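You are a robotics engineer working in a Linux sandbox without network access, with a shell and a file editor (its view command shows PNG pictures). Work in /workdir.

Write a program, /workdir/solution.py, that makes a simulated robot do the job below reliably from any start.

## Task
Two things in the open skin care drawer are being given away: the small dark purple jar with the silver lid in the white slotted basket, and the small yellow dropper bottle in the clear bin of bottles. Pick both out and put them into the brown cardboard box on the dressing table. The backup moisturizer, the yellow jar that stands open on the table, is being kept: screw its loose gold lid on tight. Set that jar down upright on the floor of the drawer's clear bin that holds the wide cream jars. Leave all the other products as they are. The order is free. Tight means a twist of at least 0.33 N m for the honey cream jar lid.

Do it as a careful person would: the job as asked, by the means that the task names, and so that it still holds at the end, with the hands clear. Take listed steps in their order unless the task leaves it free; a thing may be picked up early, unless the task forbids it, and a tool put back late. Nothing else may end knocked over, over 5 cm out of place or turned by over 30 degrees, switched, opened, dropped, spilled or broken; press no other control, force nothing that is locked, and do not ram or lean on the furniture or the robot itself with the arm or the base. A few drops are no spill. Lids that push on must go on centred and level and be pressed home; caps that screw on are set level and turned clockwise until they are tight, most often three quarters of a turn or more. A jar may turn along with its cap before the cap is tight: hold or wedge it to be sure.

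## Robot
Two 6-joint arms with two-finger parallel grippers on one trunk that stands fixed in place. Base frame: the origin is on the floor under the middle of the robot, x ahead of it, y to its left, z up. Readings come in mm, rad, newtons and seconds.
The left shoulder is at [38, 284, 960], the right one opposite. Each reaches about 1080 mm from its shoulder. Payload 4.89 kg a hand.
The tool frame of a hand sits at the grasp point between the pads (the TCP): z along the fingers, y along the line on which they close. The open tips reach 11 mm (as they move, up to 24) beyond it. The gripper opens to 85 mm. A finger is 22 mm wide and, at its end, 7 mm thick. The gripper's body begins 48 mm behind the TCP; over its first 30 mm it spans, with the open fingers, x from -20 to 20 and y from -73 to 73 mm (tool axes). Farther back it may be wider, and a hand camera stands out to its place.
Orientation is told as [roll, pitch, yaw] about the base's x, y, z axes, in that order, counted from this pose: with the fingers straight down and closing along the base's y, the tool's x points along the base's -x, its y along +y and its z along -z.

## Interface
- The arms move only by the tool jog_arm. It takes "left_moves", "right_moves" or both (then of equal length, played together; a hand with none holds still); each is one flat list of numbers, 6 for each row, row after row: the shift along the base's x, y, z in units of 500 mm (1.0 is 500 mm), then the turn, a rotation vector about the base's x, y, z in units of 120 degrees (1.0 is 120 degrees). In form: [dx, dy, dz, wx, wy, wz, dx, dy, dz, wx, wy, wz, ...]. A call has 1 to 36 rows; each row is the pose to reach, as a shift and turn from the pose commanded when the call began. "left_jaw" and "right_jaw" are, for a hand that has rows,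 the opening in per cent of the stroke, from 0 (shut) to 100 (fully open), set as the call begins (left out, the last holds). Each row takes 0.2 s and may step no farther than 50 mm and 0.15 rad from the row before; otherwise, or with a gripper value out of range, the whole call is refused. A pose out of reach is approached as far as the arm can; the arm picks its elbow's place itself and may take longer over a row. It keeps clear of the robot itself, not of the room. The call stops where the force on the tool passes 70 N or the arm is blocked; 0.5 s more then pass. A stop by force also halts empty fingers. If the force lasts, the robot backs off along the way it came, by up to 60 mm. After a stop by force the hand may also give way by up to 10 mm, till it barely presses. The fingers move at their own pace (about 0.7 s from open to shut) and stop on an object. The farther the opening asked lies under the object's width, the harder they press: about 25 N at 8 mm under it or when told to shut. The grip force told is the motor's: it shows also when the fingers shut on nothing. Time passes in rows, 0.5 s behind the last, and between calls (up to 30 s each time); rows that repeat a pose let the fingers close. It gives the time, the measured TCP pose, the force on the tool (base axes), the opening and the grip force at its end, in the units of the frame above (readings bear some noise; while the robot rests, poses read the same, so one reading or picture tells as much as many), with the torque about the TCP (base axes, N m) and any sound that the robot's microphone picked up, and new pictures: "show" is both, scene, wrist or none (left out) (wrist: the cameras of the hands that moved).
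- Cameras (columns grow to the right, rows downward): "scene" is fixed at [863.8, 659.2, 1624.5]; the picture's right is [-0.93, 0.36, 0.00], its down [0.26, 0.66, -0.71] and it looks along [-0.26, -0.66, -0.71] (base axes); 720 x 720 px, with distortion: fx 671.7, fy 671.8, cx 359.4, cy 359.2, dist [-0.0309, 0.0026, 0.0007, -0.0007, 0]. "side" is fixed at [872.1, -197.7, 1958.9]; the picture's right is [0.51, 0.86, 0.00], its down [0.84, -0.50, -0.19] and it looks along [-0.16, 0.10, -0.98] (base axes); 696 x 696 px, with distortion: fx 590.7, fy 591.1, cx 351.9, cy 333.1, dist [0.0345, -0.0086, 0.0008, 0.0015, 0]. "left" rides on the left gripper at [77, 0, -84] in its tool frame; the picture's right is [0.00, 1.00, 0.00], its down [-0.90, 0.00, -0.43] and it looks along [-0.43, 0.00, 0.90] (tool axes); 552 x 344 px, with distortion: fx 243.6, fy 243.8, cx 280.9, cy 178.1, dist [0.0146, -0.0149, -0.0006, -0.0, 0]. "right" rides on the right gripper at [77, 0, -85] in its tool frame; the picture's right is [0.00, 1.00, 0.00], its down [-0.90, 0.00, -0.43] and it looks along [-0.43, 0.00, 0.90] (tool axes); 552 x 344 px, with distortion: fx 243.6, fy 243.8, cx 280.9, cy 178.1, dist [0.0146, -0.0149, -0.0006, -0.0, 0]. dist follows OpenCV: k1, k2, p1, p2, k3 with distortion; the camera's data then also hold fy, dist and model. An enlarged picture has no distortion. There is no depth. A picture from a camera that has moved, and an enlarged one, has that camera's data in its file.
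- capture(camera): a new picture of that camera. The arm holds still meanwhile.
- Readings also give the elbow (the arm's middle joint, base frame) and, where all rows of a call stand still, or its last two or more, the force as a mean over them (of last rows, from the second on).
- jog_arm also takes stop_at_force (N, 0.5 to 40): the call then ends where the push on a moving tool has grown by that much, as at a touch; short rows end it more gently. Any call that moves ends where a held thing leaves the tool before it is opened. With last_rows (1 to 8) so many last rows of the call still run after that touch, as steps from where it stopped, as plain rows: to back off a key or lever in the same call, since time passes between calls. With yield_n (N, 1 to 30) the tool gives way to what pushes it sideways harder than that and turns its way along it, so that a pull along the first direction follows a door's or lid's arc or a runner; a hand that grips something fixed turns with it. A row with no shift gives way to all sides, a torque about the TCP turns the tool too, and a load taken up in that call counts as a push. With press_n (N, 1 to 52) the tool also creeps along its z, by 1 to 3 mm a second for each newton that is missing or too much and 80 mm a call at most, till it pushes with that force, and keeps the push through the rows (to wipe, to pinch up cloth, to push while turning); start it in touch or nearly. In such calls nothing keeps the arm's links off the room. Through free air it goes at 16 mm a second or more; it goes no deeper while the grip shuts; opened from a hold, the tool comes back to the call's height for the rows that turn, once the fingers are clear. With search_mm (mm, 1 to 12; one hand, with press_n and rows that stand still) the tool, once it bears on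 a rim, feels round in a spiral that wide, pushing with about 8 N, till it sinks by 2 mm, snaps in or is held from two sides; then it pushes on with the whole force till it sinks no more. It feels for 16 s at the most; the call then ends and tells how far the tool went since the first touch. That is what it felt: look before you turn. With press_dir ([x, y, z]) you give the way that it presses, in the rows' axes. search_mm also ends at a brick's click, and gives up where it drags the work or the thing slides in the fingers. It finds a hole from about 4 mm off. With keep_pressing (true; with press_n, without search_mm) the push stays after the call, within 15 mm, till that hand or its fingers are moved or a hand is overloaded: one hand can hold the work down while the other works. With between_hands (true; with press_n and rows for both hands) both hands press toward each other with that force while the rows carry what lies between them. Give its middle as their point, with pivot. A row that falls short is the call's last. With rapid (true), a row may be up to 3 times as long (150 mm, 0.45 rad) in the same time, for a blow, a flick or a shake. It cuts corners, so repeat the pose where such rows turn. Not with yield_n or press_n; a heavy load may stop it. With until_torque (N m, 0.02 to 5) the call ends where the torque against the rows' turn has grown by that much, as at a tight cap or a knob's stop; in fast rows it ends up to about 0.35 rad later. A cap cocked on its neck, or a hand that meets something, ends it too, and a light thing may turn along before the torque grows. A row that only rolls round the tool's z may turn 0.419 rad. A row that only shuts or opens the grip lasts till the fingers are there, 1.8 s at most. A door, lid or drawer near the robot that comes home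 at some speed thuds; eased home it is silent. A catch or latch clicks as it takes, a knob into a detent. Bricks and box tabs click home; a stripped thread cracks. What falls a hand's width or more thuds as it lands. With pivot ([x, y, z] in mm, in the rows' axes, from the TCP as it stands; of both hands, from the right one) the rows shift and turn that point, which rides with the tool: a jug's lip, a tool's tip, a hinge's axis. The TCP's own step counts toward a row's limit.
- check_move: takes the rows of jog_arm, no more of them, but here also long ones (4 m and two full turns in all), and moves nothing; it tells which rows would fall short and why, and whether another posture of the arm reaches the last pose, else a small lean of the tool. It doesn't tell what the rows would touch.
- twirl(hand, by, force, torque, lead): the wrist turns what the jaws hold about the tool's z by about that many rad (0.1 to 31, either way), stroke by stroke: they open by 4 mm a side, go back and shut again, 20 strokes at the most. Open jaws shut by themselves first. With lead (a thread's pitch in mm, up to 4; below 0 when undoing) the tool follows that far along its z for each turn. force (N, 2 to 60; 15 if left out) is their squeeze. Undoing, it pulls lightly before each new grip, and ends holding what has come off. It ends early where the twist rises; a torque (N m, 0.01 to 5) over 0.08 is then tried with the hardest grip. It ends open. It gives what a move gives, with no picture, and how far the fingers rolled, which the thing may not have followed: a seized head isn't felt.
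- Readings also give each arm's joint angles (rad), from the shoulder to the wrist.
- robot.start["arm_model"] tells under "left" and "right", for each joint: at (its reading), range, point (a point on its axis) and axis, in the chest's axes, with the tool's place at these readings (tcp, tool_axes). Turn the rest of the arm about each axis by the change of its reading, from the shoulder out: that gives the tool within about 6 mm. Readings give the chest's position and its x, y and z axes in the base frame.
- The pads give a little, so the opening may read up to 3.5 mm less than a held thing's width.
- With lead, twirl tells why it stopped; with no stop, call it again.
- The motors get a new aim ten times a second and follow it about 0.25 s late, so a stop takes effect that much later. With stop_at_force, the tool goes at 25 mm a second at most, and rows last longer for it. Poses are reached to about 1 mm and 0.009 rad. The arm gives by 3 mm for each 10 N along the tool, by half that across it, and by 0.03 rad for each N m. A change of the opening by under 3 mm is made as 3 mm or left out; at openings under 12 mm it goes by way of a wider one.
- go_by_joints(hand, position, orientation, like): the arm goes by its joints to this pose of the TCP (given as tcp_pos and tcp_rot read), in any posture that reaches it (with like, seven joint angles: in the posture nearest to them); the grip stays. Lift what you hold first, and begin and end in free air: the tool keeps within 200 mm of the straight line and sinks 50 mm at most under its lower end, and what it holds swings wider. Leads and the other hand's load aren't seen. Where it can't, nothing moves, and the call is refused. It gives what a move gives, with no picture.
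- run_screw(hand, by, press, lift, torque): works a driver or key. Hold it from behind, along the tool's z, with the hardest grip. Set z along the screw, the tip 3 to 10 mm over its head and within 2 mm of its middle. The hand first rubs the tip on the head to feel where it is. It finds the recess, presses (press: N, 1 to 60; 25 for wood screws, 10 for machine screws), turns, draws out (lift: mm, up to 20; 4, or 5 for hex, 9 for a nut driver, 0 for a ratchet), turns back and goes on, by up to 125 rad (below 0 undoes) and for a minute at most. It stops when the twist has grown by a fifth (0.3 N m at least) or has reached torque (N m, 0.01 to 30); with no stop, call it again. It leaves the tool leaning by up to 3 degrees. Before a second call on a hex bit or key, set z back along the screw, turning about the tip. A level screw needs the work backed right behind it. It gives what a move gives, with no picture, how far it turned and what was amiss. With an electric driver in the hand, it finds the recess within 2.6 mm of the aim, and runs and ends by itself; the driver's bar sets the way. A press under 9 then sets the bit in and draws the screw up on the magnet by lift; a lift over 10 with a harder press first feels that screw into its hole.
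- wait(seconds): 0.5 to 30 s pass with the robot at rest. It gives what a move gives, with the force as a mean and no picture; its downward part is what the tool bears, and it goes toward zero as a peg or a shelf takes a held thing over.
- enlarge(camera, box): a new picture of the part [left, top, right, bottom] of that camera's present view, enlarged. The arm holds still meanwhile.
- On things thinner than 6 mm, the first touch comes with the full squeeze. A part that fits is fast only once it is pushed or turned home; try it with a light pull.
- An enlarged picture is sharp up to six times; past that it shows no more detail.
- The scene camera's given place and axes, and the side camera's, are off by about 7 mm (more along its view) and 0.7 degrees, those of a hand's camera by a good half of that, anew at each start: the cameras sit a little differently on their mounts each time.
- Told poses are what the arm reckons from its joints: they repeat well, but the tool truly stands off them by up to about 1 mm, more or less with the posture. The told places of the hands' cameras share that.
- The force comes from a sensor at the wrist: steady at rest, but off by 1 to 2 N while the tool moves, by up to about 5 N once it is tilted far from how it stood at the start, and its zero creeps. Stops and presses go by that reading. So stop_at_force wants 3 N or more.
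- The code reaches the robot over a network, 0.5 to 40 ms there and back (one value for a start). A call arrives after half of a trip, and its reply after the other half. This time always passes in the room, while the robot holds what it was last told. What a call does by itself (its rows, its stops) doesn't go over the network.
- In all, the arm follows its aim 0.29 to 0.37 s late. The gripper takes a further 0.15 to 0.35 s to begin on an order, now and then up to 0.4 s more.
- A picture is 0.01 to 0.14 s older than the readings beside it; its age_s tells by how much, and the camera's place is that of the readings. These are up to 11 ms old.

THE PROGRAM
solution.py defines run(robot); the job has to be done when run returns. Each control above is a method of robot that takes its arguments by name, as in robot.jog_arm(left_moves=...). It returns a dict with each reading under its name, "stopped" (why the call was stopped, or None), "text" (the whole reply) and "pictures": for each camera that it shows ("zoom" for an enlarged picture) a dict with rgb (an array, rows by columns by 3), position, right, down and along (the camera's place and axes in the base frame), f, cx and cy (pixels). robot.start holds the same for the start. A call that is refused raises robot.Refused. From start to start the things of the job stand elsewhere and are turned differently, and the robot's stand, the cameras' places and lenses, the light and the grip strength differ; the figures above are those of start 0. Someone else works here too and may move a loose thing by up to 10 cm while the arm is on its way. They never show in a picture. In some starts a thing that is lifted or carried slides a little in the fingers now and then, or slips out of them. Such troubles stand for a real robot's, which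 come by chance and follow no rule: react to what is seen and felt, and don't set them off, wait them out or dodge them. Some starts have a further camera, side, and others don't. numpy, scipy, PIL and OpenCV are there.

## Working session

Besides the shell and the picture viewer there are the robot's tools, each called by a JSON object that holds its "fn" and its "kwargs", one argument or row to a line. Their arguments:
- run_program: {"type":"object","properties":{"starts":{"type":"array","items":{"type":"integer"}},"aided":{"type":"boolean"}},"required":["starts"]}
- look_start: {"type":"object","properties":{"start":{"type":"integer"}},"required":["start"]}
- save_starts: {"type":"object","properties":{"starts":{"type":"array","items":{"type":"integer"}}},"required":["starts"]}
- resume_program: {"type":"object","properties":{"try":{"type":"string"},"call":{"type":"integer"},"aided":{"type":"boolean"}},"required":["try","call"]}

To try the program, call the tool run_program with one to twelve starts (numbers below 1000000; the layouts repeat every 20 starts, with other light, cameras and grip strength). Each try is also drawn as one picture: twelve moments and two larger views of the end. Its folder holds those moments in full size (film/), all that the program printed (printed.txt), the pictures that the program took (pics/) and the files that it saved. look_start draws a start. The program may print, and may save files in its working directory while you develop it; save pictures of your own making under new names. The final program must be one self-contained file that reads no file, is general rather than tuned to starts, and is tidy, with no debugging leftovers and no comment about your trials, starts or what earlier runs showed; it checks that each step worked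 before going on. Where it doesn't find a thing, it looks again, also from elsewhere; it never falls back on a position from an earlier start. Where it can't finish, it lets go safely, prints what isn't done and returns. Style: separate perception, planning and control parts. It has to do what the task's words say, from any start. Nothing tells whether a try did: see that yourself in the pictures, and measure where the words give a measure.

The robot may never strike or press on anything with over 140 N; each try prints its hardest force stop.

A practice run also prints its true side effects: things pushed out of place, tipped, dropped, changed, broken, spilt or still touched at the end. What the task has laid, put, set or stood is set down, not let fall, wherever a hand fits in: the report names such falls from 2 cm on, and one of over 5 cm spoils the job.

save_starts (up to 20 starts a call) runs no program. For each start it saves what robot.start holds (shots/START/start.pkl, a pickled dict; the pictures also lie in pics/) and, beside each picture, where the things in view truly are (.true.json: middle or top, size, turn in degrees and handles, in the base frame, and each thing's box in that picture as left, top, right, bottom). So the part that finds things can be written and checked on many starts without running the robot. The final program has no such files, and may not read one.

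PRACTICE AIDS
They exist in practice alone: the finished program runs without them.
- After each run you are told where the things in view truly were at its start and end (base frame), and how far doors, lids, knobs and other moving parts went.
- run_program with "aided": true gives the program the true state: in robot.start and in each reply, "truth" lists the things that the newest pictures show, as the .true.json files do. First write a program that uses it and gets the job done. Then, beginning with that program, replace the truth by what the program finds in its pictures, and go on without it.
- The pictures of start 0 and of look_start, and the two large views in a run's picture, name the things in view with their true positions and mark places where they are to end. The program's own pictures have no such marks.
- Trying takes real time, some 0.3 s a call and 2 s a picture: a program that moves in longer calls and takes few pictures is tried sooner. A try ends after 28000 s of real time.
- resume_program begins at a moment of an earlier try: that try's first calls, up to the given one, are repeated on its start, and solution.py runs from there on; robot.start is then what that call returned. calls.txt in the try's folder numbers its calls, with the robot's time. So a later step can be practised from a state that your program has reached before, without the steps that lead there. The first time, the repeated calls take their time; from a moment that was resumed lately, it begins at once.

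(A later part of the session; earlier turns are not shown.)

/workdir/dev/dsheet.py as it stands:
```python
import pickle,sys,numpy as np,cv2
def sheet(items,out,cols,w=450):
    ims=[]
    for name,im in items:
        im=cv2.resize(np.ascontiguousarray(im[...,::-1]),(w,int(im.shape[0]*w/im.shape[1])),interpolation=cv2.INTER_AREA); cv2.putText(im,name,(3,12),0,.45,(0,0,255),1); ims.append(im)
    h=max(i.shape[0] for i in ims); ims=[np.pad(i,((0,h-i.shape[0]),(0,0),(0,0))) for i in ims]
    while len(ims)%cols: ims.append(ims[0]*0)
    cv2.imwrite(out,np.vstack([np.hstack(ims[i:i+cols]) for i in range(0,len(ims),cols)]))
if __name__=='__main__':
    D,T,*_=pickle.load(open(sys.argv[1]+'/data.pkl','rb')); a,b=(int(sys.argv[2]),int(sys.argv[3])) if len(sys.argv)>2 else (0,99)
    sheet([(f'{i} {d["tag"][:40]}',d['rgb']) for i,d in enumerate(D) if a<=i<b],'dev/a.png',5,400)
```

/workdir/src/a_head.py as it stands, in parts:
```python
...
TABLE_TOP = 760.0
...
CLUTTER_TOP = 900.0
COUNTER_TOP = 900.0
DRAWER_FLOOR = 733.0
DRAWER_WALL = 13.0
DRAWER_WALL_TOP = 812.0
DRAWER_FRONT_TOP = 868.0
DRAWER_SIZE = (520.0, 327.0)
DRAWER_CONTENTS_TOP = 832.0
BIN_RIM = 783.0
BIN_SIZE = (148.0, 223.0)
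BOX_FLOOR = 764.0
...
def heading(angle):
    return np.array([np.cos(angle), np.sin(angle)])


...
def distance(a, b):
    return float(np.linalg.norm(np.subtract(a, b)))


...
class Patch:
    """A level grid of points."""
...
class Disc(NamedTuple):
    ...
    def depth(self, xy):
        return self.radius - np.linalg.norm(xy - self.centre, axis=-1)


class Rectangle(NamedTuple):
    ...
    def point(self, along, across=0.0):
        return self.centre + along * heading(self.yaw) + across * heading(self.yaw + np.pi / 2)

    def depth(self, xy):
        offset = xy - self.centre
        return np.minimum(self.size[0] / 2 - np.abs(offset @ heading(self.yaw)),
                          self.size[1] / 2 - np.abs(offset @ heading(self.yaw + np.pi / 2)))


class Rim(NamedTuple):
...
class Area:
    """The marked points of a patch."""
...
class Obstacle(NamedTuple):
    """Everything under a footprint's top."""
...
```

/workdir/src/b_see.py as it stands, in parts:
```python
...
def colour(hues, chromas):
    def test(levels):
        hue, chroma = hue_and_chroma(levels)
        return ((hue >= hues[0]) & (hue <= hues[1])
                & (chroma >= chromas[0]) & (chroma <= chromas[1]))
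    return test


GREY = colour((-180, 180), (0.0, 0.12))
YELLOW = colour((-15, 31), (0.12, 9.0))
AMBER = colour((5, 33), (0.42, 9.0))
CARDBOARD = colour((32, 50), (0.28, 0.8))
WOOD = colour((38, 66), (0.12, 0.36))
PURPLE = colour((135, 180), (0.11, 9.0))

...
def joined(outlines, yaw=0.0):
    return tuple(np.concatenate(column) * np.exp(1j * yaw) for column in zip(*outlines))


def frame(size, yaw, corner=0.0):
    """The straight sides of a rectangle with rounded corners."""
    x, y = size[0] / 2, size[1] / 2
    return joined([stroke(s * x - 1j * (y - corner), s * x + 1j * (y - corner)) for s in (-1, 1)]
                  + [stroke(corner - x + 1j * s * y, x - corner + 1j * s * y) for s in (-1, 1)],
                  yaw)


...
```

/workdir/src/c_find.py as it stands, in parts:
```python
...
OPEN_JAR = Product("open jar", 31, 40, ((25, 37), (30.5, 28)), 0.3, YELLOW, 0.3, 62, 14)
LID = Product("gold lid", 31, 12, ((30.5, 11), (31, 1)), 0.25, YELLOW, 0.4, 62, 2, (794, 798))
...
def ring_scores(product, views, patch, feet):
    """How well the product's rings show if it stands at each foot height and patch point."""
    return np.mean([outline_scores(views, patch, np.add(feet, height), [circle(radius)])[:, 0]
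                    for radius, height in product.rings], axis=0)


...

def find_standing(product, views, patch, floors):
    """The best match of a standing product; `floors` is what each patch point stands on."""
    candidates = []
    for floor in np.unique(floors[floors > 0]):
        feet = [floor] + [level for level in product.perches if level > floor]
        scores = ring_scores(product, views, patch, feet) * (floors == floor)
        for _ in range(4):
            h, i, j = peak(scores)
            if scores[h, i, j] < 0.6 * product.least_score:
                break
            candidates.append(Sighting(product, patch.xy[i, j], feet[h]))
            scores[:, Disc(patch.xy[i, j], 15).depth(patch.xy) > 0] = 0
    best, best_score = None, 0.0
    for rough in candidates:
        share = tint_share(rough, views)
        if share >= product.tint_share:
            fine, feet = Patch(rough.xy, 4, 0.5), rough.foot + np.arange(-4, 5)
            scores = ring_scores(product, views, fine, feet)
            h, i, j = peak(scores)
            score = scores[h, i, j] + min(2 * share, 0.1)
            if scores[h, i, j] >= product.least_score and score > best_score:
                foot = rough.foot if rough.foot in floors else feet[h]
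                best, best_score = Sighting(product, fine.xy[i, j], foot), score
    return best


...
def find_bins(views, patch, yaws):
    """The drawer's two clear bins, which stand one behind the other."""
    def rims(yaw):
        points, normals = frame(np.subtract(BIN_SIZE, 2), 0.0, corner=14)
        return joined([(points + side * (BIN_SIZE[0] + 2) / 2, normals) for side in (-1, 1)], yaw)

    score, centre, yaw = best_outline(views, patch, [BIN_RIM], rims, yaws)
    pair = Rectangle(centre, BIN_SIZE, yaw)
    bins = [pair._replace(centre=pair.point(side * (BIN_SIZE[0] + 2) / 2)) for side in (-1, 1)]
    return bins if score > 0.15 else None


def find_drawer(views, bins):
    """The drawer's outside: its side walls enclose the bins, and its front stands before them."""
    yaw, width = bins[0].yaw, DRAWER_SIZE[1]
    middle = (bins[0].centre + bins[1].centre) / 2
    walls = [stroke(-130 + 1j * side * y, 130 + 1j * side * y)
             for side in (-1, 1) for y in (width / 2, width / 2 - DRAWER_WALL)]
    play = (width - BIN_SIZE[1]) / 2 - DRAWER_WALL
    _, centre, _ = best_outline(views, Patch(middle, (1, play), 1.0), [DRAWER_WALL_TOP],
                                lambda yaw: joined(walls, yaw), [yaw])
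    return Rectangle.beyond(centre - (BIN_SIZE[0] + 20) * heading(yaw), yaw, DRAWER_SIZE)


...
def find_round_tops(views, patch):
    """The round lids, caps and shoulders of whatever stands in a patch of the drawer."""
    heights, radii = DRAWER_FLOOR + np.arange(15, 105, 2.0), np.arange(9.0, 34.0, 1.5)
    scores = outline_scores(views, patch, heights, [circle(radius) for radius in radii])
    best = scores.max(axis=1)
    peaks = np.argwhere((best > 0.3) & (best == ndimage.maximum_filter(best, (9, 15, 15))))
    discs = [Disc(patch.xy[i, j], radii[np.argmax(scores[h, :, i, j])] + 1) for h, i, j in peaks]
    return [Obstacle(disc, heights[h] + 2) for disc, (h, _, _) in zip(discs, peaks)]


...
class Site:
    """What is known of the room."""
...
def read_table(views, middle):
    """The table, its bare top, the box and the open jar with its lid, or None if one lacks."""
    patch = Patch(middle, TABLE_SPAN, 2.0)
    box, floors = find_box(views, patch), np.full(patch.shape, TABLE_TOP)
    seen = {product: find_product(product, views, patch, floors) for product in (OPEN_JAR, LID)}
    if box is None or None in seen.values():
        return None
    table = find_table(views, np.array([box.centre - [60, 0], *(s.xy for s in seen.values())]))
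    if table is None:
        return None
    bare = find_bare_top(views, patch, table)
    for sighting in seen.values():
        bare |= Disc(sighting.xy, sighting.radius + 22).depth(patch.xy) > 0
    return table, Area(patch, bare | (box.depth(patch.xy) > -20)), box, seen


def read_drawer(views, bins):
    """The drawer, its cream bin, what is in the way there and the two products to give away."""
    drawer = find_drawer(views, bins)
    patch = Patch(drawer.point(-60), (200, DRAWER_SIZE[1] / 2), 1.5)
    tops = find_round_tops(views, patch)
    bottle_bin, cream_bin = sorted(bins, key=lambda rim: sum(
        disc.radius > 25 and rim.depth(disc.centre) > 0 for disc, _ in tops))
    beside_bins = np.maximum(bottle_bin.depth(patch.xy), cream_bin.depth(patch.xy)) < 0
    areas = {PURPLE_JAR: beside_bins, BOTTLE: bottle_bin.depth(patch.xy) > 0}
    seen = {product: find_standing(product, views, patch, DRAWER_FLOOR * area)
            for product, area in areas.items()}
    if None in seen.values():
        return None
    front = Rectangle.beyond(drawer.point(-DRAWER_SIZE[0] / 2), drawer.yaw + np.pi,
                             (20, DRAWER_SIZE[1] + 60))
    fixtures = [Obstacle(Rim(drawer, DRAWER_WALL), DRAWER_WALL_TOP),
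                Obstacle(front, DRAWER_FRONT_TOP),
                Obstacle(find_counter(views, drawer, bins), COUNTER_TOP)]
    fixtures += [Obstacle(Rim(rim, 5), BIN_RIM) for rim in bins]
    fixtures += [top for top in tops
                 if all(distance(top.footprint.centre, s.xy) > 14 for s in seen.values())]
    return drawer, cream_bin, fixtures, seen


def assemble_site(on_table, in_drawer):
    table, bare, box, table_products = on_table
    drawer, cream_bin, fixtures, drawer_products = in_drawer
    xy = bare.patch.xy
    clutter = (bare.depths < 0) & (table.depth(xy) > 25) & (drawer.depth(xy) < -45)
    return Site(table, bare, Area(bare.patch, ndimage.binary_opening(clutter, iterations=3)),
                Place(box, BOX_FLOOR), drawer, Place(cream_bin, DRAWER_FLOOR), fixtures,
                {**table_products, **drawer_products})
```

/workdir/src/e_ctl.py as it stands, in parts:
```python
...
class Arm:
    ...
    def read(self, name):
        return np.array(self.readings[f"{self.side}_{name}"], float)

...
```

```bash
cd /workdir && cat src/d_plan.py src/e_ctl.py
```

```text
# ======================================================================================
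# Planning: reach, clearance, and the choice of poses and routes
# ======================================================================================

class Reach:
    """Where one arm can put its hand."""
    LINKS, SIDE_OFFSET, WRIST, HAND, YAW_RANGE = 817.0, 135.0, 100.0, 242.0, 2.85

    def __init__(self, base, sign):
        self.base, self.sign = base, sign

    def middle_yaw(self, xy):
        """The yaw at which the last joint stands in the middle of its range."""
        offset = xy - self.base[:2]
        return bearing(offset) + self.sign * np.arcsin(self.SIDE_OFFSET / np.linalg.norm(offset))

    def yaws(self, xy):
        return self.middle_yaw(xy) + np.linspace(-self.YAW_RANGE, self.YAW_RANGE, 39)

    def allows(self, pose):
        fingers = pose.rotation[:, 2]
        wrist = pose.position - self.HAND * fingers
        outward = heading(self.middle_yaw(wrist[:2]))
        tilt = np.arctan2(fingers[:2] @ outward, -fingers[2])
        offset = wrist - self.base
        stretch = np.array([offset[:2] @ outward, offset[2]]) - self.WRIST * heading(tilt)
        return np.linalg.norm(stretch) <= 0.975 * self.LINKS

    def covers(self, xy, lean=0.0):
        """Whether the hand can pick something up there."""
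        return self.allows(Pose(xy, BOX_RIM + 30, self.middle_yaw(xy), lean))


@dataclass(frozen=True)
class Grasp:
    """How a product is taken: the hand's pose, and its opening on the way down."""
    sighting: Sighting
    pose: Pose
    opening: float

    @property
    def load_points(self):
        return (self.sighting.points - self.pose.position) @ self.pose.rotation

    def setting(self, xy, floor, yaw):
        """The pose in which the product stands on a floor."""
        return self.pose.but(xy=xy, z=self.pose.z - self.sighting.foot + floor, yaw=yaw)


def gaps(points, obstacle):
    """How far points keep off an obstacle; below zero where they are in it."""
    beside, above = -obstacle.footprint.depth(points[..., :2]), points[..., 2] - obstacle.top
    return np.where((beside > 0) & (above > 0), np.hypot(beside, above), np.maximum(beside, above))


def risk(points, obstacles):
    """A cost for sets of points: 1 for each obstacle touched, falling off fast with the gap."""
    total = np.zeros(points.shape[:-2])
    for obstacle in obstacles:
        gap = gaps(points, obstacle).min(axis=-1)
        total += np.exp(-np.maximum(gap, -20) / 3) + 0.02 * np.exp(-np.maximum(gap, 0) / 20)
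    return total


def nearby(obstacles, xy, radius):
    return [obstacle for obstacle in obstacles if obstacle.footprint.depth(xy) > -radius]


def viewpoint(reach, target, yaw, lean, span, ahead):
    """The pose from which the camera sees a target `span` away, at a slope `ahead` of the
    fingers' direction. The hand leans outwards as far as its reach makes necessary."""
    aim = CAMERA_PLACE + span * np.array([-ahead, 0.0, 1.0])
    outward = heading(reach.middle_yaw(target[:2]) - yaw)
    for extra in np.arange(0.0, 0.6, 0.05):
        pose = Pose(target, target[2], yaw, lean + extra * outward[0], extra * outward[1])
        position = pose.place(-aim)
        pose = pose.but(xy=position, z=position[2])
        if reach.allows(pose):
            break
    return pose


def close_viewpoints(reach, xy, yaw_now):
    """Two looks from opposite sides, in which errors of the camera's seat cancel."""
    yaws = reach.middle_yaw(xy) + np.array([-np.pi / 2, np.pi / 2])
    return [viewpoint(reach, np.append(xy, 790), yaw, 0.0, 230, 0.14)
            for yaw in sorted(yaws, key=lambda yaw: abs(yaw - yaw_now))]


def plan_grasp(reach, sighting, obstacles):
    """The grasp from above that keeps the hand best clear of everything."""
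    obstacles, width = nearby(obstacles, sighting.xy, 150), sighting.grip_width
    yaws = reach.yaws(sighting.xy)
    if not sighting.standing:
        turns = sighting.across + np.pi / 2 + np.pi * np.arange(-2, 2)
        yaws = turns[(turns >= yaws[0]) & (turns <= yaws[-1])]
    best, least = None, 1.0
    for lean in (0.0, 0.15, -0.15, 0.3, -0.3, 0.45, -0.45):
        z = sighting.tip_height + tip_reach(width) * np.cos(lean) + 11 * abs(np.sin(lean))
        poses = [Pose(sighting.xy, z, yaw, lean) for yaw in yaws]
        poses = [pose for pose in poses if reach.allows(pose.raised(70))]
        for opening in np.minimum(width + np.array([10, 14, 20, 28]), FULL_OPENING):
            hand = hand_points(opening)
            for pose in poses:
                cost = (risk(pose.place(hand), obstacles) + np.exp((width - opening) / 5)
                        + abs(lean) + 0.002 * abs(pose.yaw - reach.middle_yaw(pose.xy)))
                if cost < least:
                    best, least = Grasp(sighting, pose, opening), cost
        if least < 0.15:
            break
    if best is None:
        raise Trouble(f"the fingers find no room around the {sighting.product.name}")
    return best


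def plan_setting(reach, grasp, place, obstacles):
    """The best pose to set a held product down in a place, and the opening to let go there."""
    spots, floor = place.spots(grasp.sighting.product), place.floor
    obstacles = [obstacle for obstacle in nearby(obstacles, spots.mean(axis=0), 250)
                 if obstacle.top > floor]
    spots = np.c_[spots, np.zeros(len(spots))]
    load = grasp.setting((0, 0), floor, 0.0).place(grasp.load_points)
    load_risk = risk(load + spots[:, None], obstacles)
    roomiest = np.argsort(load_risk)[:120]
    spots, load_risk = spots[roomiest], load_risk[roomiest]
    opening = grasp.sighting.grip_width + 9
    best, least = None, 1.5
    for yaw in reach.yaws(spots[0, :2]):
        hand = grasp.setting((0, 0), floor, yaw).place(hand_points(opening))
        costs = load_risk + risk(hand + spots[:, None], obstacles)
        for spot, cost in zip(spots, costs + 0.002 * abs(yaw - grasp.pose.yaw)):
            if cost < least and reach.allows(grasp.setting(spot, floor + 70, yaw)):
                best, least = grasp.setting(spot, floor, yaw), cost
    if best is None:
        raise Trouble(f"there is no room to set the {grasp.sighting.product.name} down")
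    return best, opening


def clear_height(poses, tool_points, obstacles, margin):
    """The lowest TCP height at which the hand passes over all that it comes near."""
    points = np.vstack([pose.but(z=0).place(tool_points) for pose in poses])
    heights = [TABLE_TOP - points[:, 2].min()]
    for obstacle in obstacles:
        near = obstacle.footprint.depth(points[:, :2]) > -margin
        if near.any():
            heights.append(obstacle.top - points[near, 2].min())
    return max(heights) + margin


def plan_route(start, goal, tool_points, obstacles, margin):
    """Up, across and down again: the waypoints to the goal, or to just clear above it."""
    crossing = [start, *start.steps_to(goal, 15, 0.15)]
    height = clear_height(crossing, tool_points, obstacles, margin)
    end = max(goal.z, clear_height([goal], tool_points, obstacles, margin))
    return [start.but(z=max(start.z, height)), goal.but(z=max(end, height)), goal.but(z=end)]


def table_place(site, product, spots, merit, reaches):
    """The free spot of highest merit that all given arms can serve. `merit` rates the room
    around the spots."""
    room = np.min([-footprint.depth(spots) for footprint, _ in site.obstacles(product)], axis=0)
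    free = np.minimum(room, site.bare.depth(spots)) > product.radius + 5
    for index in np.argsort(-merit(room)):
        if free[index] and all(reach.covers(spots[index]) for reach in reaches):
            return Place(Disc(spots[index], product.radius), TABLE_TOP)
    raise Trouble(f"the table has no free spot for the {product.name}")


def plan_relay(site, product, reaches):
    """Where to leave a product for the time being: well inside the bare table."""
    spots = site.bare.patch.xy[::3, ::3].reshape(-1, 2)
    return table_place(site, product, spots,
                       lambda room: np.minimum(room, site.bare.depth(spots)), reaches)


def plan_workplace(site, jar, reaches):
    """Where to close the jar: at the table's front edge, with room for a hand on each side."""
    table = site.table
    spots = np.array([table.point(55 - table.size[0] / 2, across)
                      for across in np.arange(-500, 500, 5)])
    return table_place(site, jar, spots,
                       lambda room: np.minimum(room, 130) - 0.1 * np.abs(spots[:, 1]), reaches)


def side_hold(xy, table):
    """The pose that holds the jar's body from the robot's side, low enough to leave its lid
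    free. The camera then hangs in front of the table's edge."""
    yaw = table.yaw + 0.26
    return Pose(xy - 9 * heading(yaw), TABLE_TOP + 18, yaw, lean=1.31)


# ======================================================================================
# Control: one arm's moves, looks and grips
# ======================================================================================

class Arm:
    ROWS_PER_CALL = 36

    def __init__(self, robot, side, readings):
        self.robot, self.side, self.readings = robot, side, readings
        self.sign = 1 if side == "left" else -1
        shoulder = np.add(robot.start["chest position"], robot.start["arm_model"][side]["point"][0])
        self.reach, self.eye = Reach(shoulder, self.sign), Eye()
        self.rest = Pose(shoulder[:2] + [430, 0], 1100, 0.0)
        self.grasp, self.held_width = None, 0.0

    def read(self, name):
        return np.array(self.readings[f"{self.side}_{name}"], float)

    @property
    def width(self):
        return float(self.read("width"))

    @property
    def pose(self):
        position, joints = self.read("tcp_pos"), self.read("joint angles")
        roll, pitch, yaw = self.read("tcp_rot")
        wound = self.sign * (joints[6] - joints[0])
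        yaw += 2 * np.pi * np.round((wound - yaw) / (2 * np.pi))
        return Pose(position, position[2], yaw, -pitch, roll)

    def look(self):
        picture = self.robot.capture(camera=self.side)["pictures"][self.side]
        blocks = hand_blocks(self.width) + ([self.grasp.load_points] if self.grasp else [])
        return View(picture, self.eye, self.pose, blocks)

    def jog(self, origin, poses, **options):
        """Plays one call of rows. Tells why it stopped, if it did."""
        rows = [np.r_[(pose.position - origin.position) / 500,
                      Rotation.from_matrix(pose.rotation @ origin.rotation.T).as_rotvec()
                      / np.radians(120)] for pose in poses]
        try:
            reply = self.robot.jog_arm(**{f"{self.side}_moves": np.ravel(rows).tolist()}, **options)
        except self.robot.Refused as refusal:
            raise Trouble(f"the {self.side} arm refused a move: {refusal}") from refusal
        self.readings.update(reply)
        if self.grasp and self.width < self.held_width - 8:
            name, self.grasp = self.grasp.sighting.product.name, None
            raise Trouble(f"the {name} slipped out of the fingers")
        return reply["stopped"]

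    def follow(self, goals, stride=40.0, turn=0.14, settle=0, **options):
        path = [self.pose]
        for goal in goals:
            path += path[-1].steps_to(goal, stride, turn)
        path += [path[-1]] * settle
        for first in range(0, len(path) - 1, self.ROWS_PER_CALL):
            stop = self.jog(path[first], path[first + 1:first + 1 + self.ROWS_PER_CALL], **options)
            if stop:
                return stop
        return None

    def move(self, *goals):
        """Goes through free air, gently if it holds something, and makes sure it arrives."""
        for waypoints in (goals, goals[-1:], goals[-1:]):
            stop = self.follow(waypoints, stride=25.0 if self.grasp else 40.0, settle=3)
            if stop:
                raise Trouble(f"the {self.side} arm was stopped: {stop}")
            miss = distance(self.pose.position, goals[-1].position)
            if miss < 1.5 and self.pose.angle_to(goals[-1]) < 0.1:
                return
        if miss > 5:
            raise Trouble(f"the {self.side} arm falls {miss:.0f} mm short")

    def travel(self, goal, obstacles):
        """Goes over all obstacles to the goal, or as far down towards it as is clear."""
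        points, margin = hand_points(self.width), 20.0
        if self.grasp:
            points = np.vstack([points, self.grasp.load_points])
        self.move(*plan_route(self.pose, goal, points, obstacles, margin))

    def feel(self, goal, force=5.0):
        """Goes slowly to the goal. Tells whether it touched something on the way."""
        return self.follow([goal], stop_at_force=force) is not None

    def set_opening(self, opening):
        self.grasp = None
        share = float(np.clip(100 * opening / FULL_OPENING, 0, 100))
        self.jog(self.pose, [self.pose], **{f"{self.side}_jaw": share})

    def grip(self, width, tolerance=3.5):
        """Closes on something of the given width; opens again if that is not what it meets."""
        opening = self.width
        self.set_opening(width - 16)
        self.held_width = self.width
        if abs(self.held_width - width) > tolerance:
            self.set_opening(opening)
            raise Trouble(f"the fingers closed to {self.held_width:.0f} mm, not {width:.0f}")

    def pick(self, grasp, obstacles, check):
        """Takes hold of a product. `check` judges a last picture before the hand goes down."""
        sighting = grasp.sighting
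        if abs(self.width - grasp.opening) > 2:
            self.set_opening(grasp.opening)
        self.travel(grasp.pose, obstacles)
        if not check(self.look()):
            raise Trouble(f"the {sighting.product.name} is no longer where it was")
        if self.feel(grasp.pose, force=6.0):
            raise Trouble(f"the fingers met something beside the {sighting.product.name}")
        self.grip(sighting.grip_width, 3.5 if sighting.standing else 8.0)
        self.grasp = grasp

    def touch_down(self, setting):
        """Lowers what it holds until it stands; it may have slid a little in the fingers."""
        touched = self.feel(setting.raised(-7))
        if not touched or self.pose.z > setting.z + 15:
            raise Trouble(f"the {self.grasp.sighting.product.name} does not come to stand")
```

```bash
cd /workdir && cat src/f_job.py; cat dev/tail.py; cat dev/off.py; cat dev/t12.py; cat dev/build.sh; ls dev runs
```

```text
# ======================================================================================
# The job
# ======================================================================================

ATTEMPTS = 6
TIGHT_TWIST = 0.5

# Where a survey looks, relative to its middle, and with which yaw and lean of the hand.
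TABLE_STATIONS = (((-40, 200), 0.0, -0.1), ((0, 150), -1.5, -0.25), ((0, -170), -1.5, 0.2),
                  ((-20, -100), 0.0, 0.3), ((0, 50), 1.5, 0.15))
DRAWER_STATIONS = (((0, 0), -1.5, -0.25), ((0, 0), 0.0, 0.2), ((0, 0), 1.5, -0.25),
                   ((0, 0), 2.6, 0.2))
SURVEY_SHIFTS = ((0, 0), (-60, 70), (40, -90))


class Job:
    def __init__(self, robot):
        readings = dict(robot.start)
        self.left, self.right = Arm(robot, "left", readings), Arm(robot, "right", readings)
        self.site = None

    # ---- sharing the room between the arms ----

    def other(self, arm):
        return self.right if arm is self.left else self.left

    def skyline(self, without=None):
        return self.site.skyline(without) if self.site else []

    def park(self, arm):
        if distance(arm.pose.position, arm.rest.position) > 20:
            arm.travel(arm.rest, self.skyline())

    def recover(self, trouble):
        """Says what went wrong, and puts what a hand still holds back where it came from."""
        print(f"Trouble: {trouble}.")
        for arm in (self.left, self.right):
            grasp = arm.grasp
            if grasp:
                with suppress(Trouble):
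                    arm.travel(grasp.pose, self.skyline(grasp.sighting.product))
                    arm.feel(grasp.pose.raised(-10))
                arm.set_opening(grasp.opening)
                self.note(grasp.sighting, arm)

    # ---- looking ----

    def look_from(self, arm, poses):
        self.park(self.other(arm))
        views = []
        for pose in poses:
            arm.travel(pose, self.skyline())
            views.append(arm.look())
        return views

    def look_over(self, arm, middle, stations, span):
        return self.look_from(arm, [
            viewpoint(arm.reach, np.append(middle + offset, 780), yaw, lean, span, 0.3)
            for offset, yaw, lean in stations])

    def survey_table(self):
        views = []
        for shift in SURVEY_SHIFTS:
            middle = self.right.reach.base[:2] + [740, 170] + shift
            views += self.look_over(self.right, middle, TABLE_STATIONS, 380)
            self.right.eye.calibrate(views)
            found = read_table(views, middle)
            if found:
                return found
        raise Trouble("the box, the open jar or its lid is not to be seen on the table")

    def survey_drawer(self):
        for shift in SURVEY_SHIFTS:
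            middle = self.left.reach.base[:2] + [580, -100] + shift
            views = self.look_over(self.left, middle, DRAWER_STATIONS[:3], 420)
            self.left.eye.calibrate(views)
            bins = find_bins(views, Patch(middle, 160, 2.0), np.arange(-0.12, 0.121, 0.02))
            if bins is None:
                continue
            middle = (bins[0].centre + bins[1].centre) / 2
            views += self.look_over(self.left, middle + [0, -35], DRAWER_STATIONS[::-1], 320)
            self.left.eye.calibrate(views)
            bins = find_bins(views, Patch(middle, 20, 1.0),
                             bins[0].yaw + np.linspace(-0.05, 0.05, 21))
            found = bins and read_drawer(views, bins)
            if found:
                return found
        raise Trouble("the bins, the purple jar or the bottle are not to be seen in the drawer")

    def note(self, sighting, arm, foot=None):
        """Records that a product was last at a hand."""
        self.site.seen[sighting.product] = replace(sighting, xy=arm.pose.xy,
                                                   foot=foot or sighting.foot)

    def follow_box(self, views):
        """Keeps the box's place up to date. Tells whether it has moved."""
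        known = self.site.box.footprint
        box = find_box(views, Patch(known.centre, 230, 3.0))
        moved = box is not None and (distance(box.centre, known.centre) > 10
                                     or abs(np.sin(box.yaw - known.yaw)) > 0.1)
        if moved:
            self.site.box.footprint = box
        return moved

    def search(self, product):
        """Looks for a product all over the table, and then in the drawer."""
        zones = ((self.right, self.site.bare.patch.centre, TABLE_STATIONS, TABLE_SPAN),
                 (self.left, self.site.drawer.point(-60), DRAWER_STATIONS, (200, 220)))
        for arm, middle, stations, span in zones:
            views = self.look_over(arm, middle, stations, 340)
            if arm is self.right:
                self.follow_box(views)
            found = self.site.find(product, views, Patch(middle, span, 2.0))
            if found:
                self.site.seen[product] = found
                return
        raise Trouble(f"the {product.name} is not to be seen")

    def locate(self, product, wanted):
        """A close, fresh sighting and the arm that took it: the wanted one, if it reaches."""
        for lost in (False, True):
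            if lost:
                self.search(product)
            for _ in range(3):
                near = self.site.seen[product].xy
                lean = 0.0 if self.site.drawer.depth(near) > 0 else 0.4
                arm = wanted if wanted.reach.covers(near, lean) else self.other(wanted)
                views = self.look_from(arm, close_viewpoints(arm.reach, near, arm.pose.yaw))
                if self.site.box.footprint.depth(near) > 0:
                    self.follow_box(views)
                found = self.site.find(product, views, Patch(near, 130, 2.0))
                if found is None:
                    break
                self.site.seen[product] = found
                if distance(found.xy, near) < 20:
                    return arm, found
        raise Trouble(f"the {product.name} cannot be made out from close by")

    # ---- moving products ----

    def pick(self, arm, grasp):
        sighting = grasp.sighting
        in_plain_view = sighting.standing and self.site.drawer.depth(sighting.xy) < 0
        arm.pick(grasp, self.skyline(),
                 lambda view: not in_plain_view or still_there(sighting, view))

    def carry(self, arm, sighting, place):
        product = sighting.product
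        obstacles = self.site.obstacles(without=product)
        grasp = plan_grasp(arm.reach, sighting, obstacles)
        setting, opening = plan_setting(arm.reach, grasp, place, obstacles)
        self.pick(arm, grasp)
        try:
            arm.travel(setting, self.skyline(without=product))
            if place is self.site.box and self.follow_box([arm.look()]):
                raise Trouble("the box has been moved")
            arm.touch_down(setting)
            arm.set_opening(opening)
        finally:
            self.note(sighting, arm, place.floor)

    def deliver(self, product, wanted, place):
        """Brings a product to a place that the wanted arm serves, by way of the table if only
        the other arm reaches it. Returns the sighting that shows it there."""
        troubles = 0
        for _ in range(2 * ATTEMPTS):
            arm, sighting = self.locate(product, wanted)
            if place.holds(sighting):
                return sighting
            try:
                reaches = (self.left.reach, self.right.reach)
                self.carry(arm, sighting,
                           place if arm is wanted else plan_relay(self.site, product, reaches))
            except Trouble as trouble:
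                self.recover(trouble)
                troubles += 1
                if troubles == ATTEMPTS:
                    break
        raise Trouble(f"the {product.name} did not get to its place")

    # ---- closing the jar ----

    def bring_to_workplace(self, jar):
        place = plan_workplace(self.site, jar, (self.left.reach, self.right.reach))
        return self.deliver(jar, self.right, place)

    def lid_grasp(self):
        """An upright grasp of the lid for the right hand; the lid is moved first if need be."""
        for _ in range(3):
            arm, lid = self.locate(LID, self.right)
            grasp = plan_grasp(arm.reach, lid, self.site.obstacles(without=LID))
            if arm is self.right and grasp.pose.lean == 0 and lid.foot < TABLE_TOP + 10:
                return grasp
            self.carry(arm, lid, plan_relay(self.site, LID, (arm.reach, self.right.reach)))
        raise Trouble("the lid cannot be gripped squarely")

    def thread_lid(self):
        """Sets the lid level on the jar and turns it with a light press until it has caught."""
        arm = self.right
        if self.site.seen[LID].foot > TABLE_TOP + 10:
            self.lid_grasp()
        jar = self.bring_to_workplace(OPEN_JAR)
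        grasp = self.lid_grasp()
        yaw = arm.reach.middle_yaw(jar.xy) + 2.3
        seat = grasp.setting(jar.xy, TABLE_TOP + LID_SEAT, yaw)
        self.pick(arm, grasp)
        try:
            arm.travel(seat.but(xy=jar.xy + 55 * heading(yaw), z=seat.z + 40), self.skyline(LID))
            if not still_there(jar, arm.look()):
                raise Trouble("the jar is no longer where it was")
            arm.travel(seat, self.skyline(LID))
            arm.touch_down(seat)
            touch = arm.pose
            arm.follow([touch.but(yaw=yaw - 5.0)], press_n=7, until_torque=0.3)
            if touch.z - arm.pose.z < 1.2:
                arm.follow([touch.raised(1.0)])
                raise Trouble("the lid's thread did not catch")
        finally:
            self.note(grasp.sighting, arm, TABLE_TOP + LID_SEAT)
        arm.set_opening(grasp.opening)
        self.site.seen[CLOSED_JAR] = replace(jar, product=CLOSED_JAR)
        del self.site.seen[LID], self.site.seen[OPEN_JAR]

    def twist_tight(self, jar):
        """Turns the held jar's lid stroke by stroke with the left hand until it is tight."""
        arm, opening, yaw = self.left, LID.grip_width + 12, self.right.pose.yaw
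        start = Pose(jar.xy, jar.foot + LID_SEAT + tip_reach(LID.grip_width), yaw + 0.6)
        arm.set_opening(opening)
        arm.move(start.raised(200), start.raised(40))
        for _ in range(8):
            if arm.feel(start, force=6.0):
                raise Trouble("the fingers met something beside the lid")
            arm.grip(LID.grip_width)
            at_rest = arm.read("wrist_torque")[2]
            stop = arm.follow([start.but(yaw=yaw - 0.6)], turn=0.04, until_torque=TIGHT_TWIST)
            twist = arm.read("wrist_torque")[2] - at_rest
            arm.set_opening(opening)
            if (stop and "torque" in stop) or twist > 0.9 * TIGHT_TWIST:
                return
        raise Trouble("the lid does not get tight")

    def tighten_lid(self):
        jar, holder = self.bring_to_workplace(CLOSED_JAR), self.right
        hold = side_hold(jar.xy, self.site.table)
        before = hold.but(xy=hold.xy - 90 * heading(hold.yaw))
        way_in = (before.but(z=930, lean=0), before.raised(110), before)
        holder.set_opening(FULL_OPENING)
        holder.move(*way_in)
        try:
            if holder.feel(hold, force=6.0):
                raise Trouble("the fingers met something beside the jar")
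            holder.grip(CLOSED_JAR.grip_width)
            self.twist_tight(jar)
        finally:
            self.park(self.left)
            holder.set_opening(FULL_OPENING)
            holder.move(*way_in[::-1])

    # ---- the steps ----

    def persist(self, step):
        for _ in range(ATTEMPTS - 1):
            try:
                return step()
            except Trouble as trouble:
                self.recover(trouble)
        return step()

    def keep_moisturizer(self):
        self.persist(self.thread_lid)
        self.persist(self.tighten_lid)
        self.deliver(CLOSED_JAR, self.left, self.site.cream_bin)

    def give_away(self, product):
        self.deliver(product, self.right, self.site.box)

    def do(self):
        """Does what it can, and returns what is not done."""
        steps = {"closing the yellow jar and storing it in the cream bin": self.keep_moisturizer,
                 "putting the purple jar into the box": lambda: self.give_away(PURPLE_JAR),
                 "putting the dropper bottle into the box": lambda: self.give_away(BOTTLE)}
        undone = list(steps)
        try:
            self.site = assemble_site(self.survey_table(), self.survey_drawer())
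        except Trouble as trouble:
            self.recover(trouble)
            steps = {}
        for name, step in steps.items():
            try:
                step()
                undone.remove(name)
            except Trouble as trouble:
                self.recover(trouble)
        for arm in (self.left, self.right):
            with suppress(Trouble):
                self.park(arm)
        return undone


def run(robot):
    undone = Job(robot).do()
    print("Not done: " + "; ".join(undone) + "." if undone else "The job is done.")


# ---------------- development only ----------------
import pickle, time, traceback
np.set_printoptions(suppress=True, precision=2, linewidth=200, legacy='1.25')
NAMES = {"open jar": "honey cream jar", "closed jar": "honey cream jar", "gold lid": "honey cream jar lid",
         "purple jar": "retinol cream jar", "yellow dropper bottle": "glow oil bottle"}
_run = run
def run(robot):
    LOG = open('log.txt', 'w'); D = []; T = {t['name']: t for t in robot.start.get('truth', [])}; last = {}; jobs = []
    def log(*a): print(*a, file=LOG, flush=True)
    globals()['log'] = log
    class Proxy:
        start, Refused = robot.start, robot.Refused
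        n = 0
        def __getattr__(self, k):
            f = getattr(robot, k)
            def g(**kw):
                r = f(**kw); Proxy.n += 1; last['r'] = r
                T.update({t['name']: t for t in r.get('truth', [])})
                return r
            return g
    jog, look, rec, init = Arm.jog, Arm.look, Job.recover, Job.__init__
    def jog2(self, origin, poses, **o):
        try: return jog(self, origin, poses, **o)
        finally:
            p = self.pose; r = last['r']
            extra = [l[:150] for l in r['text'].split('\n') if l and not l.startswith(('left', 'right', 'chest', 'time'))]
            log(Proxy.n, r.get('time'), self.side, len(poses), {k: round(v, 2) for k, v in o.items()}, p.position, np.array([p.yaw, p.lean, p.roll]), 'miss %.1f' % distance(p.position, poses[-1].position), 'w', self.width, 'g', self.read('grasp_force'), 'F', self.read('wrist_force'), 'T', self.read('wrist_torque'), *extra)
    def look2(self):
        v = look(self); r = last['r']; import sys
        f = sys._getframe(1); tags = []
        while f and len(tags) < 4:
            if f.f_code.co_name not in ('<lambda>', '<listcomp>'): tags.append(f.f_code.co_name)
            f = f.f_back
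        v.index = len(D)
        D.append(dict(r['pictures'][self.side], tag='/'.join(t for t in tags if t not in ('look_from', 'look_over')), side=self.side, tcp=(self.pose.position, self.pose.rotation), width=self.width,
                      blocks=hand_blocks(self.width) + ([self.grasp.load_points] if self.grasp else []), truth={t['name']: t for t in r.get('truth', [])}, T={k: T[k] for k in set(NAMES.values()) | {'give-away box'} if k in T}))
        log(Proxy.n, '  PIC', v.index, D[-1]['tag'])
        return v
    def rec2(self, t): log('TROUBLE', t); print('@', Proxy.n, 'pic', len(D), end=' '); return rec(self, t)
    def init2(self, r): init(self, r); jobs.append(self)
    Arm.jog, Arm.look, Job.recover, Job.__init__ = jog2, look2, rec2, init2
    def wrap(name, show):
        f = globals()[name]
        def g(*a, **k):
            t = time.process_time(); r = f(*a, **k); log('   ', name, '%.1fs' % (time.process_time() - t), show(r, *a)); return r
        globals()[name] = g
    def sight(r, product, views, *a):
        if r is None: return f'{product.name} None'
        t = T.get(NAMES[product.name]); e = '' if t is None else f"err {r.xy - t['centre'][:2]} dz {r.foot - t['foot_top_z'][0]:.0f} tilt {t.get('tilt')}"
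        return f'{product.name} pics {[v.index for v in views]} {r.xy} foot {r.foot} across {r.across} {e}'
    wrap('find_standing', sight); wrap('find_fallen', sight)
    wrap('still_there', lambda r, s, v: f'{s.product.name} {r} score {ring_scores(s.product, [v], Patch(s.xy, 3, 1.0), [s.foot]).max():.2f}')
    wrap('find_box', lambda r, *a: r and f"{r.centre} {np.degrees(r.yaw):.1f} true {T.get('give-away box', {}).get('centre')} {T.get('give-away box', {}).get('yaw')}")
    wrap('best_outline', lambda r, *a: f'{r[0]:.2f} {r[1]} {r[2]:.3f}')
    wrap('find_round_tops', lambda r, *a: len(r))
    wrap('plan_grasp', lambda r, *a: f'{r.pose.position} yaw {r.pose.yaw:.2f} lean {r.pose.lean} opening {r.opening}')
    wrap('plan_setting', lambda r, *a: f'{r[0].position} yaw {r[0].yaw:.2f}')
    wrap('table_place', lambda r, *a: r.footprint.centre)
    try:
        if 'dev_run' in globals(): dev_run(Proxy())
        else: _run(Proxy())
    except Exception: print(traceback.format_exc()[-900:])
    finally:
        eyes = {a.side: vars(a.eye) for a in (jobs[0].left, jobs[0].right)}
        log('eyes', eyes)
        pickle.dump((D, T, eyes), open('data.pkl', 'wb'))
import pickle,glob,sys,time,numpy as np
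np.set_printoptions(suppress=True,precision=2,linewidth=200,legacy='1.25')
for _f in sorted(glob.glob('/workdir/src/[a-d]_*.py')): exec(compile(open(_f).read(),_f,'exec'))
sys.path.insert(0,'/workdir/dev')
from dsheet import sheet
J,L,P,Y,B='honey cream jar','honey cream jar lid','retinol cream jar','glow oil bottle','give-away box'
class TP:
    def __init__(s,t): s.position,s.rotation=t
    def place(s,p): return s.position+p@s.rotation.T
def load(f,seat=True):
    D,T,*E=pickle.load(open(f if f.endswith('pkl') else f+'/data.pkl','rb')); eyes={'left':Eye(),'right':Eye()}; V=[]
    if E and seat:
        for k in eyes: vars(eyes[k]).update(E[0][k])
    for i,d in enumerate(D):
        v=View(d,eyes[d['side']],TP(d['tcp']),d.get('blocks') or hand_blocks(d['width'])); v.tag,v.truth,v.side,v.T,v.index,v.tcp=d['tag'],d['truth'],d['side'],d.get('T'),i,d['tcp'][0]; V.append(v)
    T0={}
    for v in V[:12][::-1]: T0.update(v.truth)
    return V,T0,eyes
exec(open('/workdir/dev/off.py').read())
_bo=best_outline; BO=[]
def best_outline(*a):
    r=_bo(*a); BO.append('%.2f'%r[0]); return r
def survey(V,e):
    R=V[:5]; Lv=V[5:12]
    e['right'].calibrate(R); a=read_table(R,np.array([800,-250.]))
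    e['left'].calibrate(Lv[:3]); bins=find_bins(Lv[:3],Patch((640,320),160,2.0),np.arange(-0.12,0.121,0.02))
    e['left'].calibrate(Lv); bins=find_bins(Lv,Patch((bins[0].centre+bins[1].centre)/2,20,1.0),bins[0].yaw+np.linspace(-.05,.05,21))
    b=read_drawer(Lv,bins)
    return assemble_site(a,b)
def draw(site):
    p=Patch((760,-80),(360,640),1.0); H=np.where(site.bare.depth(p.xy)>0,760.,720.)
    for f,top in site.obstacles(): H=np.where(f.depth(p.xy)>0,np.maximum(H,top),H)
    return cv2.applyColorMap(np.clip((H-720)*255/190,0,255).astype(np.uint8),cv2.COLORMAP_TURBO)[...,::-1]
if __name__=='__main__':
  it=[]
  for f in sorted(glob.glob(sys.argv[1])):
    V,T,e=load(f,False); o=np.array(T['cream bin'].get('top',T['cream bin'].get('centre'))[:2]); t=time.time(); BO.clear()
    try: site=survey(V,e)
    except Exception as x: print(f,'FAIL',repr(x),BO); continue
    print(f[-8:],'%.0fs'%(time.time()-t),BO,'edge',site.table.point(-300)[0]-o[0],'%.3f'%site.table.yaw,'bin',site.cream_bin.footprint.centre-o,'%.3f'%site.cream_bin.footprint.yaw,'drawer',site.drawer.point(-260)-o,'counter',site.fixtures[2][0].point(-300)-o,'n',len(site.fixtures),'box',site.box.footprint.centre-T[B]['centre'][:2])
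    for p,n,vs in((OPEN_JAR,J,V[:5]),(LID,L,V[:5]),(PURPLE_JAR,P,V[5:12]),(BOTTLE,Y,V[5:12])):
        s=site.seen[p]; z=T[n]['foot_top_z'][0]; S=ring_scores(p,vs,Patch(s.xy,2,.5),z+np.arange(-8,9)); print('     ',n,s.xy-T[n]['centre'][:2],s.foot,'dz',peak(S)[0]-8,'%.2f'%S.max(),'tint %.2f'%tint_share(s,vs),end=';')
    print(); it.append((f[-7:],draw(site))); pickle.dump((site,o,T),open(f+'/site.pkl','wb')) if 0 else 0
  sheet(it,'dev/a.png',2,1000)
#!/bin/bash
cd /workdir; cat src/[a-f]_*.py "$@" > solution.py; python -m py_compile solution.py && wc -l solution.py
dev:
a.png
all_scene0.png
all_scene1.png
all_side0.png
all_side1.png
b.png
ba.py
base.py
build.sh
cam.py
dsheet.py
off.py
sheet.py
survey_only.py
t1.py
t10.py
t11.py
t12.py
t13.py
t2.py
t3.py
t4.py
t5.py
t6.py
t7.py
t8.py
t9.py
tail.py

runs:
002_start0
003_start0
004_start0
005_start10
006_start10
007_start10
008_start10
009_start10
010_start20
010_start21
010_start22
010_start23
010_start24
010_start25
010_start26
010_start27
010_start28
010_start29
011_start30
011_start31
012_start32
012_start33
012_start34
012_start35
012_start36
012_start37
012_start38
012_start39
012_start40
012_start41
013_start0
013_start12
013_start2
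013_start3
013_start5
013_start9
014_start0
014_start12
014_start14
014_start3
014_start5
014_start9
```

```bash
cd /workdir && python - <<'E'
import re
def sub(f,a,b):
    s=open(f).read(); assert s.count(a)==1,(f,a,s.count(a)); open(f,'w').write(s.replace(a,b))
A,B,C='src/a_head.py','src/b_see.py','src/c_find.py'
sub(A,'COUNTER_TOP = 900.0','COUNTER_TOP = 887.0')
sub(A,'DRAWER_WALL = 13.0\nDRAWER_WALL_TOP = 812.0\nDRAWER_FRONT_TOP = 868.0\nDRAWER_SIZE = (520.0, 327.0)','DRAWER_WALL = 10.0\nDRAWER_WALL_TOP = 813.0\nDRAWER_FRONT_TOP = 860.0\nDRAWER_SIZE = (520.0, 325.0)')
sub(A,'BIN_SIZE = (148.0, 223.0)','BIN_SIZE = (154.0, 228.0)\nBIN_WALL = 9.0')
sub(B,'GREY = colour((-180, 180), (0.0, 0.12))\n','')
sub(B,'WOOD = colour((38, 66), (0.12, 0.36))\n','')
sub(C,'''        points, normals = frame(np.subtract(BIN_SIZE, 2), 0.0, corner=14)
        return joined([(points + side * (BIN_SIZE[0] + 2) / 2, normals) for side in (-1, 1)], yaw)
''','''        edges = [frame(np.subtract(BIN_SIZE, inset), 0.0, corner=14) for inset in (1, 8)]
        return joined([(points + side * BIN_SIZE[0] / 2, normals)
                       for points, normals in edges for side in (-1, 1)], yaw)
''')
sub(C,'pair.point(side * (BIN_SIZE[0] + 2) / 2)','pair.point(side * BIN_SIZE[0] / 2)')
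sub(C,'(BIN_SIZE[0] + 20) * heading(yaw)','(BIN_SIZE[0] + 16) * heading(yaw)')
sub(C,'Obstacle(Rim(rim, 5), BIN_RIM)','Obstacle(Rim(rim, BIN_WALL), BIN_RIM)')
sub(C,'''    discs = [Disc(patch.xy[i, j], radii[np.argmax(scores[h, :, i, j])] + 1) for h, i, j in peaks]
    return [Obstacle(disc, heights[h] + 2) for disc, (h, _, _) in zip(discs, peaks)]
''','''    tops = []
    for h, i, j in sorted(peaks, key=lambda index: -best[tuple(index)]):
        disc = Disc(patch.xy[i, j], radii[np.argmax(scores[h, :, i, j])] + 1)
        if not any(4 < distance(disc.centre, other.centre) < disc.radius + other.radius - 6
                   for other, _ in tops):
            tops.append(Obstacle(disc, heights[h] + 2))
    return tops
''')
sub(C,'''sighting.radius + 22).depth(patch.xy) > 0
    return table, Area(patch, bare | (box.depth(patch.xy) > -20)), box, seen''','''sighting.radius + 30).depth(patch.xy) > 0
    return table, patch, (bare | (box.depth(patch.xy) > -20)) & (table.depth(patch.xy) > 0), box, seen''')
sub(C,'''    table, bare, box, table_products = on_table''','''    table, patch, bare, box, table_products = on_table''')
sub(C,'''    xy = bare.patch.xy
    clutter = (bare.depths < 0) & (table.depth(xy) > 25) & (drawer.depth(xy) < -45)
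    return Site(table, bare, Area(bare.patch, ndimage.binary_opening(clutter, iterations=3)),
''','''    off_drawer = drawer.depth(patch.xy) < -45
    clutter = ndimage.binary_opening(~bare & off_drawer & (table.depth(patch.xy) > 25),
                                     iterations=4)
    return Site(table, Area(patch, bare & off_drawer), Area(patch, clutter),
''')
# lookalike
sub(C,'''def find_standing(product, views, patch, floors):''','''def mistaken(sighting, views, score):
    """Whether what looks like the loose lid is in fact the open jar's mouth."""
    return sighting.product is LID and score < ring_scores(
        OPEN_JAR, views, Patch(sighting.xy, 3, 1.0), [TABLE_TOP]).max()


def find_standing(product, views, patch, floors):''')
sub(C,'''            if scores[h, i, j] >= product.least_score and score > best_score:
''','''            if (scores[h, i, j] >= product.least_score and score > best_score
                    and not mistaken(rough, views, scores[h, i, j])):
''')
E
python dev/t12.py 'runs/014_*'
```

```text
4_start0 10s ['0.69', '0.68', '0.58', '0.51', '0.53', '0.65', '0.77'] edge 101.76574383936725 -0.000 bin [-1.   -0.38] 0.005 drawer [-95.   -35.85] counter [311.17 -32.92] n 47 box [1.27 2.61]
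      honey cream jar [0. 2.] 760.0 dz 1 0.68 tint 0.93;      honey cream jar lid [-0.5  1. ] 760.0 dz -1 0.57 tint 0.95;      retinol cream jar [0.5  0.15] 757 dz -1 0.70 tint 0.15;      glow oil bottle [-1.5  -1.35] 733.0 dz 2 0.28 tint 0.51;
_start12 9s ['0.78', '0.80', '0.39', '0.53', '0.57', '0.64', '0.82'] edge 105.01392231007219 -0.000 bin [0. 0.] 0.000 drawer [-94. -35.] counter [312. -34.] n 49 box [ 1.01 -0.47]
      honey cream jar [ 0.5 -0.5] 760.0 dz -1 0.67 tint 0.97;      honey cream jar lid [ 0.  -1.5] 760.0 dz 8 0.48 tint 1.00;      retinol cream jar [0.  0.5] 758 dz 0 0.76 tint 0.05;      glow oil bottle [-1.  -1.5] 733.0 dz 2 0.33 tint 0.57;
_start14 9s ['0.76', '0.71', '0.56', '0.41', '0.54', '0.57', '0.84'] edge 103.14359724748874 -0.000 bin [-1.  0.] 0.000 drawer [-95. -34.] counter [311. -33.] n 46 box [0.14 1.24]
      honey cream jar [ 0.5 -0.5] 760.0 dz 1 0.69 tint 0.91;      honey cream jar lid [ 0.  -1.5] 760.0 dz -1 0.62 tint 0.99;      retinol cream jar [0.  0.5] 757 dz -1 0.76 tint 0.07;      glow oil bottle [-1.5 -1. ] 733.0 dz 2 0.31 tint 0.53;
4_start3 9s ['0.72', '0.70', '0.50', '0.53', '0.50', '0.65', '0.77'] edge 103.99306697162467 -0.000 bin [ 1. -1.] 0.000 drawer [-93. -35.] counter [313. -34.] n 46 box [2.49 0.97]
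      honey cream jar [0.5 1. ] 760.0 dz 1 0.68 tint 0.92;      honey cream jar lid [1. 0.] 760.0 dz -2 0.59 tint 0.96;      retinol cream jar [ 0.5 -0.5] 759 dz 1 0.79 tint 0.05;      glow oil bottle [ 0.  -2.5] 733.0 dz 2 0.37 tint 0.52;
4_start5 9s ['0.74', '0.74', '0.38', '0.51', '0.51', '0.66', '0.78'] edge 103.0 -0.000 bin [0. 0.] 0.000 drawer [-94. -35.] counter [313. -34.] n 45 box [-0.01  0.77]
      honey cream jar [ 0.  -0.5] 760.0 dz 3 0.69 tint 0.95;      honey cream jar lid [-0.5  0. ] 760.0 dz -1 0.63 tint 0.98;      retinol cream jar [ 0.5 -0.5] 758 dz 1 0.81 tint 0.04;      glow oil bottle [-0.5 -1.5] 733.0 dz 2 0.36 tint 0.50;
4_start9 9s ['0.74', '0.74', '0.44', '0.47', '0.42', '0.50', '0.69'] edge 101.09359170217897 -0.000 bin [3. 3.] 0.000 drawer [-89. -35.] counter [319. -35.] n 51 box [-1.91  2.5 ]
      honey cream jar [-1.5 -0.5] 760.0 dz 2 0.65 tint 0.91;      honey cream jar lid [-1.   0.5] 760.0 dz -2 0.57 tint 0.95;      retinol cream jar [ 1.5 -1. ] 760 dz 2 0.73 tint 0.09;      glow oil bottle [ 1.5 -0.5] 733.0 dz 3 0.30 tint 0.52;
```

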